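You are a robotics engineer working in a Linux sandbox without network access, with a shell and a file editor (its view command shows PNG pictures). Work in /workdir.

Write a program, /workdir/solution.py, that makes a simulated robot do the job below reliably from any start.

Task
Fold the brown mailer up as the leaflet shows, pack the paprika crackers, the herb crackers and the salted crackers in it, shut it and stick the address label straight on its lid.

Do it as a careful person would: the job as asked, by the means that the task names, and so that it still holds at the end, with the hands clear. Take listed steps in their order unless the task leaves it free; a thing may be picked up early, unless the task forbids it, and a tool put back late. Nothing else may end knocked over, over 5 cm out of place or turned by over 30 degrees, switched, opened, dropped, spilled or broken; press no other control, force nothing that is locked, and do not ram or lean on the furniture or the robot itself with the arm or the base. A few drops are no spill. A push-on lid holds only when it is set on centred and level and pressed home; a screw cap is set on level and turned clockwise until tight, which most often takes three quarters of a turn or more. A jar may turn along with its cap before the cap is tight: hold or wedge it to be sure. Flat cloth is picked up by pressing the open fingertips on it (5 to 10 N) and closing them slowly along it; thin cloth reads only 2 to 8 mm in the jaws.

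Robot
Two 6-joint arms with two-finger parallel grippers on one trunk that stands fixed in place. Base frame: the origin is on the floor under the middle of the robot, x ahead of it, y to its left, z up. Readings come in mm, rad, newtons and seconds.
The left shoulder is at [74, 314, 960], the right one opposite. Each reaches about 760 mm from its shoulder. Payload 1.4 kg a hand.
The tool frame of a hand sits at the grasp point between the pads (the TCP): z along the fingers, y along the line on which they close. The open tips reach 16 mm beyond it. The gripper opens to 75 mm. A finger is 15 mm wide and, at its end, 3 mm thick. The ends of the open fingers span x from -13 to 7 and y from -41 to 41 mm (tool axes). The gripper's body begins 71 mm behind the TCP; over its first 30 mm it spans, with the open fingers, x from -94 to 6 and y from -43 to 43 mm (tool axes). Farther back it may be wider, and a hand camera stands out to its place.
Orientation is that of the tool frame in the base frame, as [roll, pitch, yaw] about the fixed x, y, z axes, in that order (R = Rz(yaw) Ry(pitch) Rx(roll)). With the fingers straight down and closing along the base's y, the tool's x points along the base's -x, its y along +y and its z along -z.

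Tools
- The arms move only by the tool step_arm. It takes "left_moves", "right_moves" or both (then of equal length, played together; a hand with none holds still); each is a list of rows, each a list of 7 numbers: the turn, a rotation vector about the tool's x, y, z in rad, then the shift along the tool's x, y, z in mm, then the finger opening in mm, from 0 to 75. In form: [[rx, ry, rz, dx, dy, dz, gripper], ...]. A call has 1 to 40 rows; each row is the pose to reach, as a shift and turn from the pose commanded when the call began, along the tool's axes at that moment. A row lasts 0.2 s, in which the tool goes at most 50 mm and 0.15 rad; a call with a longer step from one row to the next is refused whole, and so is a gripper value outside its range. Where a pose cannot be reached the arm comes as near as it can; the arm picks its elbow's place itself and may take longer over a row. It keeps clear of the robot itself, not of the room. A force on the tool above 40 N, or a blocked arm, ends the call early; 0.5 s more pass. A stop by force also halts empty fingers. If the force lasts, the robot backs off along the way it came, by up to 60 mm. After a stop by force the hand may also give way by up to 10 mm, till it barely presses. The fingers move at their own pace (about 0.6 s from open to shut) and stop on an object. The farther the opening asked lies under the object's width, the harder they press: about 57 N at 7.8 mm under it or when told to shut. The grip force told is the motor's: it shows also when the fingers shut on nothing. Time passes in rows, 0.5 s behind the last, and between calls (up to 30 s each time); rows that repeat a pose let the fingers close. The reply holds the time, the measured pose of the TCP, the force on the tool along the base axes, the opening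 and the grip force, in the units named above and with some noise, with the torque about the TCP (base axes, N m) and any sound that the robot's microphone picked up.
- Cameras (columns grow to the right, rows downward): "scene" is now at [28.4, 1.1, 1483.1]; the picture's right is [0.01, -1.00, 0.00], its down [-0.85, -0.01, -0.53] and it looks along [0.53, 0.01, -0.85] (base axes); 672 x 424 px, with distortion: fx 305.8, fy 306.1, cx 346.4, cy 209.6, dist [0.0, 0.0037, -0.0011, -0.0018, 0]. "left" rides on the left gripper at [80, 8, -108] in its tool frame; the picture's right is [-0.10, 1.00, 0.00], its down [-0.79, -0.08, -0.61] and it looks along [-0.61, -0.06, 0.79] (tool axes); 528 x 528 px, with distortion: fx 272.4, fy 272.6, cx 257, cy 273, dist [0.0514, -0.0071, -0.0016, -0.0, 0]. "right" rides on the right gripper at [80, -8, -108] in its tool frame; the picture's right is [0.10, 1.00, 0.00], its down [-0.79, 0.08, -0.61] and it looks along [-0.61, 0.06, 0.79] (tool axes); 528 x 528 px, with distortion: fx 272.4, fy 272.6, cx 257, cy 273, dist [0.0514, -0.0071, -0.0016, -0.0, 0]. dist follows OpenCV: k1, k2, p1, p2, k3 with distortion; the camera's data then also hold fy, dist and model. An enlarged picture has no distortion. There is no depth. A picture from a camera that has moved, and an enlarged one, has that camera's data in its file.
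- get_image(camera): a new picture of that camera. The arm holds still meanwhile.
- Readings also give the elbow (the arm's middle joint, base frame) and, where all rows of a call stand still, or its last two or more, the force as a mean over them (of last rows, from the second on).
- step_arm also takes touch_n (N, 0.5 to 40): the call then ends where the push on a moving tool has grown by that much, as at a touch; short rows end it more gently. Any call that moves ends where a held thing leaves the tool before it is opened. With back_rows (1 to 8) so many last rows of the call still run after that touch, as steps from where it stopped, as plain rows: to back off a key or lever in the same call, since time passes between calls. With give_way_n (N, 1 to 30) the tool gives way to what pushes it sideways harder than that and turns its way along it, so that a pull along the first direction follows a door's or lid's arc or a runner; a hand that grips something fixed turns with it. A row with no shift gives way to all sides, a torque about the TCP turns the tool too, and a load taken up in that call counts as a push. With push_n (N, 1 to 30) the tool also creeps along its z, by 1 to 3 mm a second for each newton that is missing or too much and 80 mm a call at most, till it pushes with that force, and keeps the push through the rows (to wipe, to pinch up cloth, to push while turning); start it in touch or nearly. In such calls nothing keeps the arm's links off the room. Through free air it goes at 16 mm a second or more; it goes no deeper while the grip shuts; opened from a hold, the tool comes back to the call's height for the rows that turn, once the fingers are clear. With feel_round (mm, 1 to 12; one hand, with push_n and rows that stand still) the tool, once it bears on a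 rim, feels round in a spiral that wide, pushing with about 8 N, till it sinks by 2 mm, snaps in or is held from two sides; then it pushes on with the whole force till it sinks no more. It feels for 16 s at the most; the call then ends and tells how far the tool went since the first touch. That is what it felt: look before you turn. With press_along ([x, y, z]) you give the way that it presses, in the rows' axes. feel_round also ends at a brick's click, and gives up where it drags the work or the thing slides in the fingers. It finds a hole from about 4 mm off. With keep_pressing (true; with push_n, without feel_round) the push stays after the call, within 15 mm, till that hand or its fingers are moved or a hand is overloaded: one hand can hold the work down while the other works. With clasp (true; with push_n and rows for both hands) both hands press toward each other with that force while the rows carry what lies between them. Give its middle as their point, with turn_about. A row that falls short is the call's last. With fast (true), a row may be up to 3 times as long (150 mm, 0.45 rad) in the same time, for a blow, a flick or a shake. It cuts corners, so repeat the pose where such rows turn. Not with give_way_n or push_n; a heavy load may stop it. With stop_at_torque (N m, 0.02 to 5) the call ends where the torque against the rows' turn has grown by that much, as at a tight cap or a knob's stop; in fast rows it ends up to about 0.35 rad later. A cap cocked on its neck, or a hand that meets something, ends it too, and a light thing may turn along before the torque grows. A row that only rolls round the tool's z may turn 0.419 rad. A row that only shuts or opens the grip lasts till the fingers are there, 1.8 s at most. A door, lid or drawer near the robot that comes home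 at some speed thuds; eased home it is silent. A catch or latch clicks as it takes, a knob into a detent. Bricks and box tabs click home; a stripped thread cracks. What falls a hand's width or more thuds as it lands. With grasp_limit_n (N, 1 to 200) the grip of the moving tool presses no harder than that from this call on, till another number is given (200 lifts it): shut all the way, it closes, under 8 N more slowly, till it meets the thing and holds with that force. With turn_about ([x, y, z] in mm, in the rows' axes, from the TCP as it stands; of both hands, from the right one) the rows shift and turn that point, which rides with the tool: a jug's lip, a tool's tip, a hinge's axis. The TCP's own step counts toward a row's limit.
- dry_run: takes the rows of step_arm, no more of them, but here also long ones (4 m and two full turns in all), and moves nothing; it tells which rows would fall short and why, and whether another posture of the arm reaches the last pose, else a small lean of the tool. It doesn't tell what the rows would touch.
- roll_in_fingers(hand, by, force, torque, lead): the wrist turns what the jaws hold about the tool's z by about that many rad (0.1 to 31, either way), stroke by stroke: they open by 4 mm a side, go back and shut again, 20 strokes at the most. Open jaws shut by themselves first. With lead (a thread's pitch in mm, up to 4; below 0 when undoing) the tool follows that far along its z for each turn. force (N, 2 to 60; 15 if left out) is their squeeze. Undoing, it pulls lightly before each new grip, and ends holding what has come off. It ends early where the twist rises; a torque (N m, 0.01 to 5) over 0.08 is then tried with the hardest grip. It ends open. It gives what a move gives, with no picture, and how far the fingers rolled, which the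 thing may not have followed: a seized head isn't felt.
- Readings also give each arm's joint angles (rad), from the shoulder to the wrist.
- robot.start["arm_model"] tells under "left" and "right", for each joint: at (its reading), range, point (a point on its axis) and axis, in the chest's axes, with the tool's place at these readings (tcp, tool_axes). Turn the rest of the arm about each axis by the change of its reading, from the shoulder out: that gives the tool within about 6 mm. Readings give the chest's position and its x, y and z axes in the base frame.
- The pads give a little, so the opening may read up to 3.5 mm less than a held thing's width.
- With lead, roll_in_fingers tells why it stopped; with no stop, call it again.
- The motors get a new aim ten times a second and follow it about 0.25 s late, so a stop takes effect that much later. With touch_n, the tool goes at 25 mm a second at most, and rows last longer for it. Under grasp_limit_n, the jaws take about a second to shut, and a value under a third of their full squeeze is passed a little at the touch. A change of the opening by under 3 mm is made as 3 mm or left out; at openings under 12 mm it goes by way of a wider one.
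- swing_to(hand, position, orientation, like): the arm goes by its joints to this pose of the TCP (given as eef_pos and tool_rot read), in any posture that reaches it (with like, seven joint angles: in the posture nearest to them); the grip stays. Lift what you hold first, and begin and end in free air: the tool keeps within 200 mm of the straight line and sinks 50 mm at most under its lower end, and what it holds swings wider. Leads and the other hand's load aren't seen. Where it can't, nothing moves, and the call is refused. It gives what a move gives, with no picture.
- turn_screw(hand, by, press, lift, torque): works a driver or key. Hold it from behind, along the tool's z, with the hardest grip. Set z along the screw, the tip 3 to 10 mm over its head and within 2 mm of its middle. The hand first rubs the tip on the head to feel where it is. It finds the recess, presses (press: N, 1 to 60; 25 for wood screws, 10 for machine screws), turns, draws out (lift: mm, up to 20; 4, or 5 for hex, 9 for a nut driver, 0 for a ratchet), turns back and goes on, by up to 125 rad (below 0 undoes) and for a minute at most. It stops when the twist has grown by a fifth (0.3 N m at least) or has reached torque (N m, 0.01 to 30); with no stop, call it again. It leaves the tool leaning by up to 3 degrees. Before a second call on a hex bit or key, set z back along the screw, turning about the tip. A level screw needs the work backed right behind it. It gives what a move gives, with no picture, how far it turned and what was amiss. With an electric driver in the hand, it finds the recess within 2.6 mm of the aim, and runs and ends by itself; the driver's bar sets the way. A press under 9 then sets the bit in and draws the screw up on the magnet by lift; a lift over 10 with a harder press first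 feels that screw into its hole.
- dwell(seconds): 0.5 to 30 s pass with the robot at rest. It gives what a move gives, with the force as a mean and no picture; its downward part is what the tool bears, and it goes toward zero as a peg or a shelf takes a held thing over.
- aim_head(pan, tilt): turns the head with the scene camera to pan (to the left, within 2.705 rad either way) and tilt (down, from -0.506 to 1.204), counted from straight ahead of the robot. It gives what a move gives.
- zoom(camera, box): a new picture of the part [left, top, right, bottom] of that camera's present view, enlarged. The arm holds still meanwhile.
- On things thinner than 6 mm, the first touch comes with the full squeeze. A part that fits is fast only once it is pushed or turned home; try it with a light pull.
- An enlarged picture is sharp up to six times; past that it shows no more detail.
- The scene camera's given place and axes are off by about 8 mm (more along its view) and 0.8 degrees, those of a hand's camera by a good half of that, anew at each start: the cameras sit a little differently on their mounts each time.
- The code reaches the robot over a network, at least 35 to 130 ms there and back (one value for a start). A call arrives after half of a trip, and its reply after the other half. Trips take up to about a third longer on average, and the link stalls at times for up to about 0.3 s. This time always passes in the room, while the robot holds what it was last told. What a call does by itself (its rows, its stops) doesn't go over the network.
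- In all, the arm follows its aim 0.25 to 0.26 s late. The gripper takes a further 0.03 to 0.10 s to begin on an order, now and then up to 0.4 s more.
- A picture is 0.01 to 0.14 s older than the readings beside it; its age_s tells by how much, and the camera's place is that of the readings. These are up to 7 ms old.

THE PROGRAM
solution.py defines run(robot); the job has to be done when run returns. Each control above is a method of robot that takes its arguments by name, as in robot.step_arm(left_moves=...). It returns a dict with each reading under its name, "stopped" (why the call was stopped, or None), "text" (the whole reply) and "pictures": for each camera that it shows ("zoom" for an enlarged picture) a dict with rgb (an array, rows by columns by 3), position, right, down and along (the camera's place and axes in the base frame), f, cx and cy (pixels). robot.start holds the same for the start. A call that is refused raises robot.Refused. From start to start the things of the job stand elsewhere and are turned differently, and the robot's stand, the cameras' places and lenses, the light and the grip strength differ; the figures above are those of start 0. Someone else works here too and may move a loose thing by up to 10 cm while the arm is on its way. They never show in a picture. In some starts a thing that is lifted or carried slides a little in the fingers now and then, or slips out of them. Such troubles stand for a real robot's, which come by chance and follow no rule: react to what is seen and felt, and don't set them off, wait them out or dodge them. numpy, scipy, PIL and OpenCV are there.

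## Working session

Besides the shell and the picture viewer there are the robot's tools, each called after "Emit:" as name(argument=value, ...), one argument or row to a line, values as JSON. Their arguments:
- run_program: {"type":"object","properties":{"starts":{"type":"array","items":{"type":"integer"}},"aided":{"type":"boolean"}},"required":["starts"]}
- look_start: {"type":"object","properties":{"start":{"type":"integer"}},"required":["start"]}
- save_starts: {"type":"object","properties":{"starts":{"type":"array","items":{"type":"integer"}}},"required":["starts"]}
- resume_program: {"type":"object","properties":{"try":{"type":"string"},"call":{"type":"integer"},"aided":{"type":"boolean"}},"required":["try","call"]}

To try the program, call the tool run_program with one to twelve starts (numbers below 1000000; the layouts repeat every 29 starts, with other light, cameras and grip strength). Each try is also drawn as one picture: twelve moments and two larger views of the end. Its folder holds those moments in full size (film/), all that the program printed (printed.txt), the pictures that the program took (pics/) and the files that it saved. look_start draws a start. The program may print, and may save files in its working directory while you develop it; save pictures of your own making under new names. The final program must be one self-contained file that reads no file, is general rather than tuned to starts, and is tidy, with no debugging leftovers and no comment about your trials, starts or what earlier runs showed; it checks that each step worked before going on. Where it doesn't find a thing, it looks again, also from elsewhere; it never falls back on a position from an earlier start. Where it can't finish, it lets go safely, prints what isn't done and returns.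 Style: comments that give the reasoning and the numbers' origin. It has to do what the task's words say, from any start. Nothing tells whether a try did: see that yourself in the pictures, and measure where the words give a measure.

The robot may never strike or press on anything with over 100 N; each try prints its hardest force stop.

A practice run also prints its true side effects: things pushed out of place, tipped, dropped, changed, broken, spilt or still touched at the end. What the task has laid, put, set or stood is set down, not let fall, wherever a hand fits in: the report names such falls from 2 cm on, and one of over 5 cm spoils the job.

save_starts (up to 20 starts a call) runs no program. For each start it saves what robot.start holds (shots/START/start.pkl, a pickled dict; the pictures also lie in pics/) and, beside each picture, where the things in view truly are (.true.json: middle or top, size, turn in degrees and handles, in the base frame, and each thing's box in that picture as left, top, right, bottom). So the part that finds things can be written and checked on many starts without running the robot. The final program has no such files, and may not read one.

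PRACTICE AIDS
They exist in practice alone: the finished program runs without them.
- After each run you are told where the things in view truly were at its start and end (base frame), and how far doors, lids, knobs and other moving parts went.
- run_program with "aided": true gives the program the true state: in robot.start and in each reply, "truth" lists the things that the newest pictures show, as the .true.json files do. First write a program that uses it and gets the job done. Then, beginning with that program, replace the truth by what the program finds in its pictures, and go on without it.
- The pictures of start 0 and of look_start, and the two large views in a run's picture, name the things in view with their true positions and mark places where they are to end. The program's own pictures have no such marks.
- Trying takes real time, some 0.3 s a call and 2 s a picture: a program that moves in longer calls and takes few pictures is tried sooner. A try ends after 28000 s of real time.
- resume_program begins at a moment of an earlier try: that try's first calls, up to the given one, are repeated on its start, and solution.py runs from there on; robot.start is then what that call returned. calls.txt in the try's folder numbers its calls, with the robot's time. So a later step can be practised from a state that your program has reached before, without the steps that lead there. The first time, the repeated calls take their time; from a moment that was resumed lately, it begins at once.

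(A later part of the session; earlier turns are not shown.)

```bash
cd /workdir; wc -l m/*.py; cat mk.sh; cat m/i_pack.py
```

```text
   227 m/a_geom.py
    99 m/b_mailer.py
   382 m/c_motion.py
   167 m/d_vision.py
   176 m/e_calib.py
   140 m/f_plan.py
   257 m/g_walls.py
   273 m/h_sides.py
   379 m/i_pack.py
   197 m/j_track.py
   326 m/k_job.py
    29 m/x_collect.py
   164 m/x_dev.py
  2816 total
# usage: bash mk.sh "dict(...)"  -> dev build; no argument -> final build
cd /workdir
if [ -z "$1" ]; then cat m/[a-w]_*.py > solution.py; else (cat m/[a-w]_*.py; echo "CFG=$1"; cat m/x_dev.py) > solution.py; fi
python3 -c "exec(open('solution.py').read())" && wc -l solution.py
# ------------------------------------------------------------------ packing

# The boxes lie side by side, clear of the walls where the lid's wings and tuck flap go in.
# The middle one goes first, since the fingers need a free side to open in.
SLOTS = (0, -49, 49)
PACKER = 'left'  # the tray stands on the left
BOX_WIDTH = 37, 46  # what the jaws read on a box


def box_grip(P, R):
    """For a box with the middle of its underside at P: the hand leans back, away from the upright lid."""
    return at(P + R @ [5, 0, 7], R @ rot(Y, -35) @ DOWN, 62)


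def slot_grip(y):
    """At the sides the hand rolls inward a little, so that its outer finger clears the wall."""
    return opened(box_grip(np.array([4, y, CARD + 2.5 * abs(np.sign(y))]), rot(X, 7 * np.sign(y))), 0)


def set_in(job, y):
    grip = slot_grip(y)
    approach(job, PACKER, shifted(grip, [-25, 0, 100]))
    job.expect_grip(PACKER, *BOX_WIDTH)
    job.go({PACKER: [shifted(grip, [-20, 0, 70]), shifted(grip, 15 * Z)]}, 20)
    job.go({PACKER: [grip, at(force=-Z)]}, 5)
    # The left wing will lean in by 14 degrees, so the open jaws nudge the left box out of its way.
    P = grip.P - 9 * Y * (y > 0)
    job.go({PACKER: [at(opening=47)] * 3 + [at(P)] * 2 + [at(P + [-15, 0, 60]), at(P + [-40, 0, 95])]}, 20)


def best_grip(job, box):
    """The better of the two ways round to grip a box (x, y, height of its underside, turn); None if neither does."""
    P, best = job.axes.T @ (box[:3] - job.origin), (None, 8)
    for turn in (0, 180):
        grip = box_grip(P, rot(Z, box[3] + turn - job.place[2]))
        q, room = job.arms[PACKER].solve(job.origin + (grip.P + [[0, 0, 0], [0, 0, 55]]) @ job.axes.T, job.axes @ grip.R)
        card_gap = hand_gap(grip.P + [[0, 0, 0], [0, 0, 55]], grip.R, 62, card_points(job.angles, ['base'])).min()
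        score = min(150 * room.min(), 25, card_gap, job.arms[PACKER].trunk_gap(q[0], 62, NO_LOAD) - 5) - grip.R[0, 0]
        best = max(best, (grip, score), key=lambda pair: pair[1])
    return best[0]


def pull_closer(job, box):
    """A box beyond the grip's reach is raked toward the robot; leaning forward, the arm reaches further."""
    R = rot(Z, (box[3] + 135) % 90 - 45 - job.place[2])
    depth = CRACKERS[0] if abs(cos(box[3])) > 0.7 else CRACKERS[1]
    P = job.axes.T @ (box[:3] - job.origin) + R @ [depth / 2 + 14, 0, 8]
    rake = at(P, R @ rot(Y, -42) @ DOWN, 32)
    job.move(PACKER, shifted(rake, [-15, 0, 45]))
    job.go({PACKER: [shifted(rake, 16 * Z), rake]}, 8)
    end = shifted(rake, -R[:, 0] * np.clip(box[0] - 535, 40, 130))
    job.go({PACKER: [end, shifted(end, [12, 0, 8]), shifted(end, [12, 0, 60])]}, 12)


def pick_box(job):
    """Take up the next box; one that is out of reach waits till those in front of it are gone."""
    job.overview()
    job.locate_tray()
    boxes = {name: job.find_box(name) for name in BOXES if name not in job.packed}
    boxes = {name: box for name, box in boxes.items() if box is not None}
    if not boxes:
        raise Trouble('the remaining crackers are not to be seen')
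    grips = {name: best_grip(job, box) for name, box in boxes.items()}
    name = next((name for name in grips if grips[name]), None)
    if name is None:
        return pull_closer(job, min(boxes.values(), key=lambda box: box[0]))
    box, grip, arm = boxes[name], grips[name], job.arms[PACKER]
    for _ in range(3):
        job.move(PACKER, shifted(grip, 55 * Z))
        seen = job.find_box_below(name, box)
        grip = best_grip(job, seen)
        if not grip:
            raise Trouble(f'the {name} crackers have got out of reach')
        box, moved = seen, norm(seen[:2] - box[:2])
        if moved < 15:
            break
    job.go({PACKER: [shifted(grip, 25 * Z), grip]}, 15)
    job.go({PACKER: [opened(grip, 0)] * 2}, grasp_limit_n=12)  # holds 25 g well and does not dent the box
    job.expect_grip(PACKER, *BOX_WIDTH)
    arm.burden = Burden(name, 45, arm.row.q)
    job.go({PACKER: [at(grip.P + 60 * Z)]}, 20)


def packing_poses(job):
    job.release()
    job.tray_room = 100  # the hand leans 70 mm over the tray's side to pick a box that lies crosswise
    for y in SLOTS:
        set_in(job, y)
    job.release()
    hold_lid(job, CLOSER)


def pack_one(job):
    arm = job.arms[PACKER]
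    if any(job.holds.values()):
        bring(job, packing_poses)
        job.release()
    if not arm.burden:
        job.park()
        job.look()
        pick_box(job)
    if arm.burden:
        slot = next(y for y in SLOTS if y not in job.packed.values())
        set_in(job, slot)
        job.packed[arm.burden.name], arm.burden = slot, None
        job.park()
        job.check_packed()


# ------------------------------------------------------------------ the lid

HINGE = np.array([WALL_X, 0, CARD / 2 + LID_X - WALL_X])  # of the lid, once the back wall stands
LID_TOP = HINGE[2] + CARD / 2
WING_GRIP = 62, 110, 64  # up, y and slant for lid_grip
WING_CREASED = 28.0  # a wing that rests this far forward can be pushed the rest of the way


def twist_flap(job, hand, flap, grip, furthest, force=(0, 0, 0)):
    """Grip a flap of the upright lid (at up, y and slant, as for lid_grip) and turn it about its crease."""
    def way(angle):
        return lid_grip(hand, flap, {flap: angle}, *grip)
    take(job, hand, way(job.angles[flap]), flap, 34, 55)
    job.go({hand: [loaded(way(angle), force) for angle in np.linspace(job.angles[flap], furthest, 7)[1:]]}, turn=0.13)
    job.go({hand: [way(furthest * share) for share in (0.85, 0.7, 0.56)]}, turn=0.13)
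    let_go(job, hand, 24, 45)
    job.angles[flap] = furthest / 2


def hold_lid(job, hand):
    job.look('lid', hand + ' wing')
    if job.angles[hand + ' wing'] < WING_CREASED:
        take(job, hand, lid_grip(hand, 'lid', job.angles, 60, 72, 65), 'lid', 36, 80)
        job.go({hand: [lid_grip(hand, 'lid', {}, 60, 72, 65)]})
    else:  # on a second try the wing is in the way of that grip, so it is gripped along with the lid
        take_front(job, other(hand))
        bear(job, other(hand))
        fold_wing(job, hand, job.angles['lid'])
        job.go({hand: [lid_pinch(hand, 60)]})
        let_go(job, other(hand))
        job.move(other(hand))
    job.angles['lid'] = 0


def lid_pinch(hand, y, opening=0, push=0, lid=0):
    """Jaws round the lid from its side, the rear finger close behind it. The closer grips high enough for its
    camera to pass over the feeder, the other hand low enough to stay clear of the folding tuck flap."""
    up, y, slant = (62, y + 6, 65) if hand == CLOSER else (50, y, 74)
    way = lid_grip(hand, 'lid', {'lid': lid}, up, y, slant, max(0, opening / 2 - 8.5))
    return at(way.P, way.R, opening, -SIDE[hand] * push * Y)


def fold_wing(job, hand, lid=0):
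    """A wing has to rest beyond square to pass inside the side wall, so it is creased and then squeezed flat on the lid."""
    wing, pinch = hand + ' wing', partial(lid_pinch, hand, lid=lid)
    if job.angles[wing] < WING_CREASED:
        twist_flap(job, hand, wing, WING_GRIP, 93, -1.5 * Z)
        job.go({hand: [drawn_back(lid_grip(hand, wing, {wing: 25}, *WING_GRIP), 60, 30), pinch(145, 36)]}, 20, 0.13)
    else:
        job.move(hand, pinch(150, 36))
    job.look()
    job.go({hand: [pinch(140, 36), pinch(112, 36, 1), pinch(85, 36, 3.5), pinch(60, 36, 3)]}, 12)
    job.go({hand: [pinch(60, 18, 1)] * 2 + [pinch(60)] * 3})
    job.expect_grip(hand, 4, 14)
    job.angles[wing], job.holds[hand] = 172, 'lid and wing'


def lid_axes(slope, tuck):
    """For a lid that slopes up toward the robot: its far crease, the lid's and the tuck flap's direction and outer normal."""
    along, out = np.array([-cos(slope), 0, sin(slope)]), np.array([sin(slope), 0, cos(slope)])
    return (HINGE + (TUCK_X - LID_X) * along, along, out,
            along * cos(tuck) - out * sin(tuck), along * sin(tuck) + out * cos(tuck))


def across_lid(hand, tilt):
    """Jaws that close along x, tilted toward the robot; leaning aside makes room for the other hand."""
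    return rot(Y, -tilt) @ rot(X, -SIDE[hand] * 15) @ rot(Z, -SIDE[hand] * 90) @ DOWN


def knee(hand, slope, tuck, on_lid, on_flap, force=(0, 0, 0)):
    """Astride the tuck flap's crease: one fingertip on the lid, one on the flap, so far from the crease."""
    crease, along, out, flap, flap_out = lid_axes(slope, tuck)
    rear, fore = crease - on_lid * along + CARD / 2 * out, crease + on_flap * flap + CARD / 2 * flap_out
    span = rear - fore
    tilt = max(6, np.degrees(np.arctan2(span[2], span[0])))
    return at(fore + norm(span) / 2 * rot(Y, -tilt) @ X + SIDE[hand] * 12 * Y, across_lid(hand, tilt), norm(span), force)


def fold_tuck(job, hand):
    """The holder lowers the lid; the other hand then bends the tuck flap well past square."""
    holder = other(hand)

    def held(way, newtons, pushed=at(Z)):
        force = -newtons * Z - pushed.load[:3] * [0.5, 0, 0.5]
        moment = np.cross(way.P - HINGE, force) + np.cross(pushed.P - HINGE, pushed.load[:3])
        return loaded(way, force, -(0.14 + moment[1] / 1000) * Y)  # 0.14 N m keeps the lid's own crease bent
    job.go({holder: [held(lid_pinch(holder, 60, lid=lid), 6) for lid in np.linspace(5, 53, 6)]})
    job.angles['lid'] = 53
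    job.look('lid', 'tuck')
    slope, tuck, grip = 90 - job.angles['lid'], job.angles['tuck'], job.aim(holder)
    job.move(hand, drawn_back(knee(hand, slope, tuck, 24, 38), 45))
    job.go({hand: [drawn_back(knee(hand, slope, tuck, 24, 38), 4)]}, 15)
    ways = []
    for angle, on_lid, on_flap, lid_push, flap_push in (
            (tuck, 24, 38, 1, 0), (tuck + 8, 24, 38, 1.5, 2), (55, 24, 38, 1.5, 3), (65, 24, 38, 1.5, 3.5), (75, 24, 38, 1.5, 3.5),
            (85, 26, 38, 1.5, 3), (95, 28, 37, 2, 2.5), (105, 30, 35, 2, 2), (120, 34, 34, 3, 2)):
        _, _, out, _, flap_out = lid_axes(slope, angle)
        ways.append(knee(hand, slope, max(angle, tuck), on_lid, on_flap, -lid_push * out - flap_push * flap_out))
    job.go({hand: ways, holder: [held(grip, 8, way) for way in ways]}, 6)
    job.go({hand: [drawn_back(ways[-1], 60, 60)], holder: [held(grip, 4)]}, 15)
    job.angles['tuck'], job.tucked = 53, True
    job.move(hand)
    drop_lid(job, holder)


def drop_lid(job, hand):
    """Let go near where the lid comes to rest, or it and its wing would clamp the open jaws."""
    grip = lid_pinch(hand, 60, lid=20)
    job.go({hand: [lid_pinch(hand, 60, lid=(job.angles['lid'] + 23) / 2), grip]})
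    job.go({hand: [opened(shifted(grip, -12 * X), 36)] * 3 + [drawn_back(shifted(grip, -12 * X), 90, 36)]}, 15)
    job.holds[hand] = None
    job.angles.update({'lid': 25, hand + ' wing': 103})


def leave_lid(job, hand):
    job.go({hand: [lid_pinch(hand, 60, 24)] * 2 + [lid_pinch(hand, 90, 30), lid_pinch(hand, 150, 30)]}, 20)
    job.holds[hand], job.angles[hand + ' wing'] = None, 103


def fold_lid_flaps(job, closer):
    """The closer holds the lid at first; the hands then take turns, each holding while it squeezes its wing."""
    second = other(closer)
    bear(job, closer, 5)
    job.look('tuck', 'left wing', 'right wing')
    if job.angles['tuck'] < 28:
        twist_flap(job, second, 'tuck', (TUCK_X - LID_X + 30, 42, 42), 74)
    fold_wing(job, second)
    bear(job, second, 6)
    if job.holds[closer] == 'lid':
        let_go(job, closer, 30, 75)
        job.look(closer + ' wing')
        fold_wing(job, closer)
    leave_lid(job, closer)
    fold_tuck(job, closer)


def prepare_lid(job):
    job.release()
    job.go({PACKER: [at(opening=30)]}, grasp_limit_n=200)
    hold_lid(job, CLOSER)
    bring(job, lambda job: (fold_lid_flaps(job, CLOSER), close_lid(job, CLOSER), job.park(), stick_label(job)))
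    fold_lid_flaps(job, CLOSER)
    job.park()
    job.look('lid', 'tuck')


def close_lid(job, hand):
    """Pushing the tuck flap toward the lid's hinge folds it without lowering the lid; so it gets behind the front wall."""
    helper, s = other(hand), SIDE[hand]
    slope, tuck = 90 - job.angles['lid'], job.angles['tuck']

    def push(slope, tuck, on_lid, on_flap, ahead, down):
        return knee(hand, slope, tuck, on_lid, on_flap, (ahead, 0, -down))

    def backstop(gap, newtons=0):
        return at([WALL_X + 7.5 + gap, s * 12, 42], rot(Y, -8) @ rot(X, s * 58) @ rot(Z, s * 90) @ DOWN, 0, -newtons * X)

    def press(slope, tilt, on_lid, opening, newtons, gap=0):
        crease, along, out, _, _ = lid_axes(slope, 0)
        P = crease - on_lid * along + (CARD / 2 + gap) * out - opening / 2 * rot(Y, -tilt) @ X + s * 12 * Y
        return at(P, across_lid(hand, tilt), opening, -newtons * out)
    approach(job, hand, drawn_back(push(slope, tuck, 24, 40, 0, 0), 40))
    job.go({hand: [drawn_back(push(slope, tuck, 24, 40, 0, 0), 4)]}, 20)
    job.go({hand: [push(slope, tuck, 24, 40, 0, 1), push(slope / 2 + 19, tuck + 8, 24, 40, 0, 2),
                   push(38, tuck + 12, 24, 40, 0, 2)]}, 8)
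    job.angles.update(lid=54, tuck=tuck + 10)
    job.move(helper, backstop(25))
    job.go({helper: [backstop(2)]}, 10)
    stages = ((37, 80, 25, 39, 1, 2), (36, 92, 27, 38, 2.5, 2), (35, 102, 30, 37, 3.5, 1.5), (35, 110, 32, 36, 4.5, 1.5),
              (29, 110, 32, 34, 4.5, 2), (24, 110, 32, 30, 4.5, 2), (19, 108, 30, 25, 4, 2.5))
    job.go({hand: [push(*stage) for stage in stages], helper: [backstop(0, stage[4]) for stage in stages]}, 5)
    job.go({hand: [push(19, 108, 30, 25, 0, 2.5), press(19, 25, 28, 55, 3), press(10, 22, 25, 75, 4), press(0, 22, 22, 75, 6),
                   press(0, 22, 22, 75, 9)], helper: [backstop(0)] * 2 + [backstop(15)]}, 6)
    job.go({hand: [press(0, 22, 22, 75, 0), press(0, 22, 22, 75, 0, 70)]}, 12)
    job.angles.update(lid=90, tuck=89)


def dab(job, hand, points, newtons):
    """Press a fingertip on each of these points of the lid."""
    approach(job, hand, at(points[0] + 25 * Z, rot(X, -SIDE[hand] * 20) @ rot(Y, -10) @ DOWN, 0))
    for P in points:
        job.go({hand: [at(P + 12 * Z), at(P + 4 * Z)] + pressing(P, newtons) + [at(P), at(P + 12 * Z)]}, 12)


def shut(job):
    job.release()
    if job.angles['lid'] < 75:
        close_lid(job, CLOSER)
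    else:  # the tuck flap is in, but not right down
        dab(job, CLOSER, [np.array([-35, y, LID_TOP]) for y in (-50, 0, 50)], 12)
    job.park()
    job.look('lid')
    job.closed = job.angles['lid'] > 86 and job.slits_show()
    if not job.closed:
        job.angles.update(lid=52, tuck=53)  # as both spring back if the flap has missed its slot
        job.look('lid', 'tuck')


# ------------------------------------------------------------------ the label

CLOSER = LABELLER = 'right'  # the feeder stands on the right
LABEL_SPOT = np.array([2, -20, LID_TOP])  # as on the leaflet, beside the print on the lid
BITE = 25.0  # the fingertips grip this far in front of the label's middle, on the part that overhangs the feeder
LABEL_TILT = 30.0  # of the fingers, as the label is laid on; it keeps the hand above the front wall


def label_grip(middle, axes, tilt):
    """Jaws above and below the label; with the camera on the right, the wrist stays clear of its limit."""
    return at(middle - BITE * axes[:, 0], axes @ rot(Y, tilt) @ frame(X, -Z), 0)


def peel_label(job):
    hand, arm = LABELLER, job.arms[LABELLER]
    for _ in range(2):
        job.park()
        place = job.find_label()
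        middle = job.axes.T @ [*(place - job.place)[:2], FEEDER[2]]
        grips = [label_grip(middle, rot(Z, place[2] - job.place[2]), tilt) for tilt in (30, 40, 50, 60)]
        # A flat grip bends the label least, but near the shoulder only a steep one can be reached.
        grip = max(grips, key=lambda way: min(0.15, arm.solve(job.origin + job.axes @ drawn_back(way, 45).P,
                                                              job.axes @ way.R)[1]))
        job.move(hand, drawn_back(grip, 45, 44))
        if job.label_ahead(hand, place):
            break
    job.go({hand: [opened(grip, 44)] + [grip] * 3}, 10)
    arm.burden = Burden('label', 70, arm.row.q)
    job.go({hand: [shifted(grip, [-3, 0, 12]), shifted(grip, [-5, 0, 30])]}, 5)
    job.go({hand: [shifted(grip, [-5, 0, 90])]}, 15)


def stick_label(job):
    """The label's far end touches first; the other hand holds it down while the sticky jaws come away."""
    hand, helper = LABELLER, other(LABELLER)
    grip = label_grip(LABEL_SPOT, np.eye(3), LABEL_TILT)
    finger = at(LABEL_SPOT + [21, 14, 0], rot(X, -50) @ rot(Y, -5) @ rot(Z, -90) @ DOWN, 0)
    approach(job, hand, shifted(grip, [5, 0, 75]))
    job.go({hand: [shifted(grip, [8, 0, 48])]}, 8)
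    slip = job.label_in_jaws(hand)
    if slip is not None and (np.abs(slip) > (6, 6, 3)).any():  # less than that is the measurement's own error
        grip = turned(shifted(grip, -slip * [1, 1, 0]), rot(rot(Y, LABEL_TILT) @ Z, -slip[2]), LABEL_SPOT)
        job.go({hand: [shifted(grip, [8, 0, 48])] * 2}, 8)
    job.go({hand: [shifted(grip, [8, 0, 36])]}, 8)
    job.go({hand: [shifted(grip, [4, 0, 20]), shifted(grip, [1, 0, 6])]}, 4)
    job.move(helper, shifted(finger, [0, 20, 50]))
    job.go({helper: [shifted(finger, 10 * Z)]}, 15)
    job.go({helper: pressing(finger.P, 9)}, 3)
    job.arms[hand].burden = None
    job.go({hand: [at(opening=8)] * 2 + [at(grip.P + [-10, 0, 8]), at(grip.P + [-35, 0, 12])]}, 4)
    job.go({hand: [at(grip.P + [-42, -20, 55])], helper: [finger, shifted(finger, 12 * Z)]}, 15)
    job.move(hand)


def put_label_on(job):
    if not job.arms[LABELLER].burden:
        job.park()
        job.look()
        if job.find_label_on_lid() is None:
            peel_label(job)
    if job.arms[LABELLER].burden:
        stick_label(job)
    dab(job, other(LABELLER), [LABEL_SPOT + x * X for x in (32, 16, 0, -16, -32)], 7)  # from the end that sticks already
    job.park()
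    job.look()
    place = job.find_label_on_lid()
    if place is None:
        raise Trouble('the label is not on the lid')
    job.labelled = True
    print(f'The label lies {abs(place[2] - job.place[2]):.1f} degrees from straight.')
```

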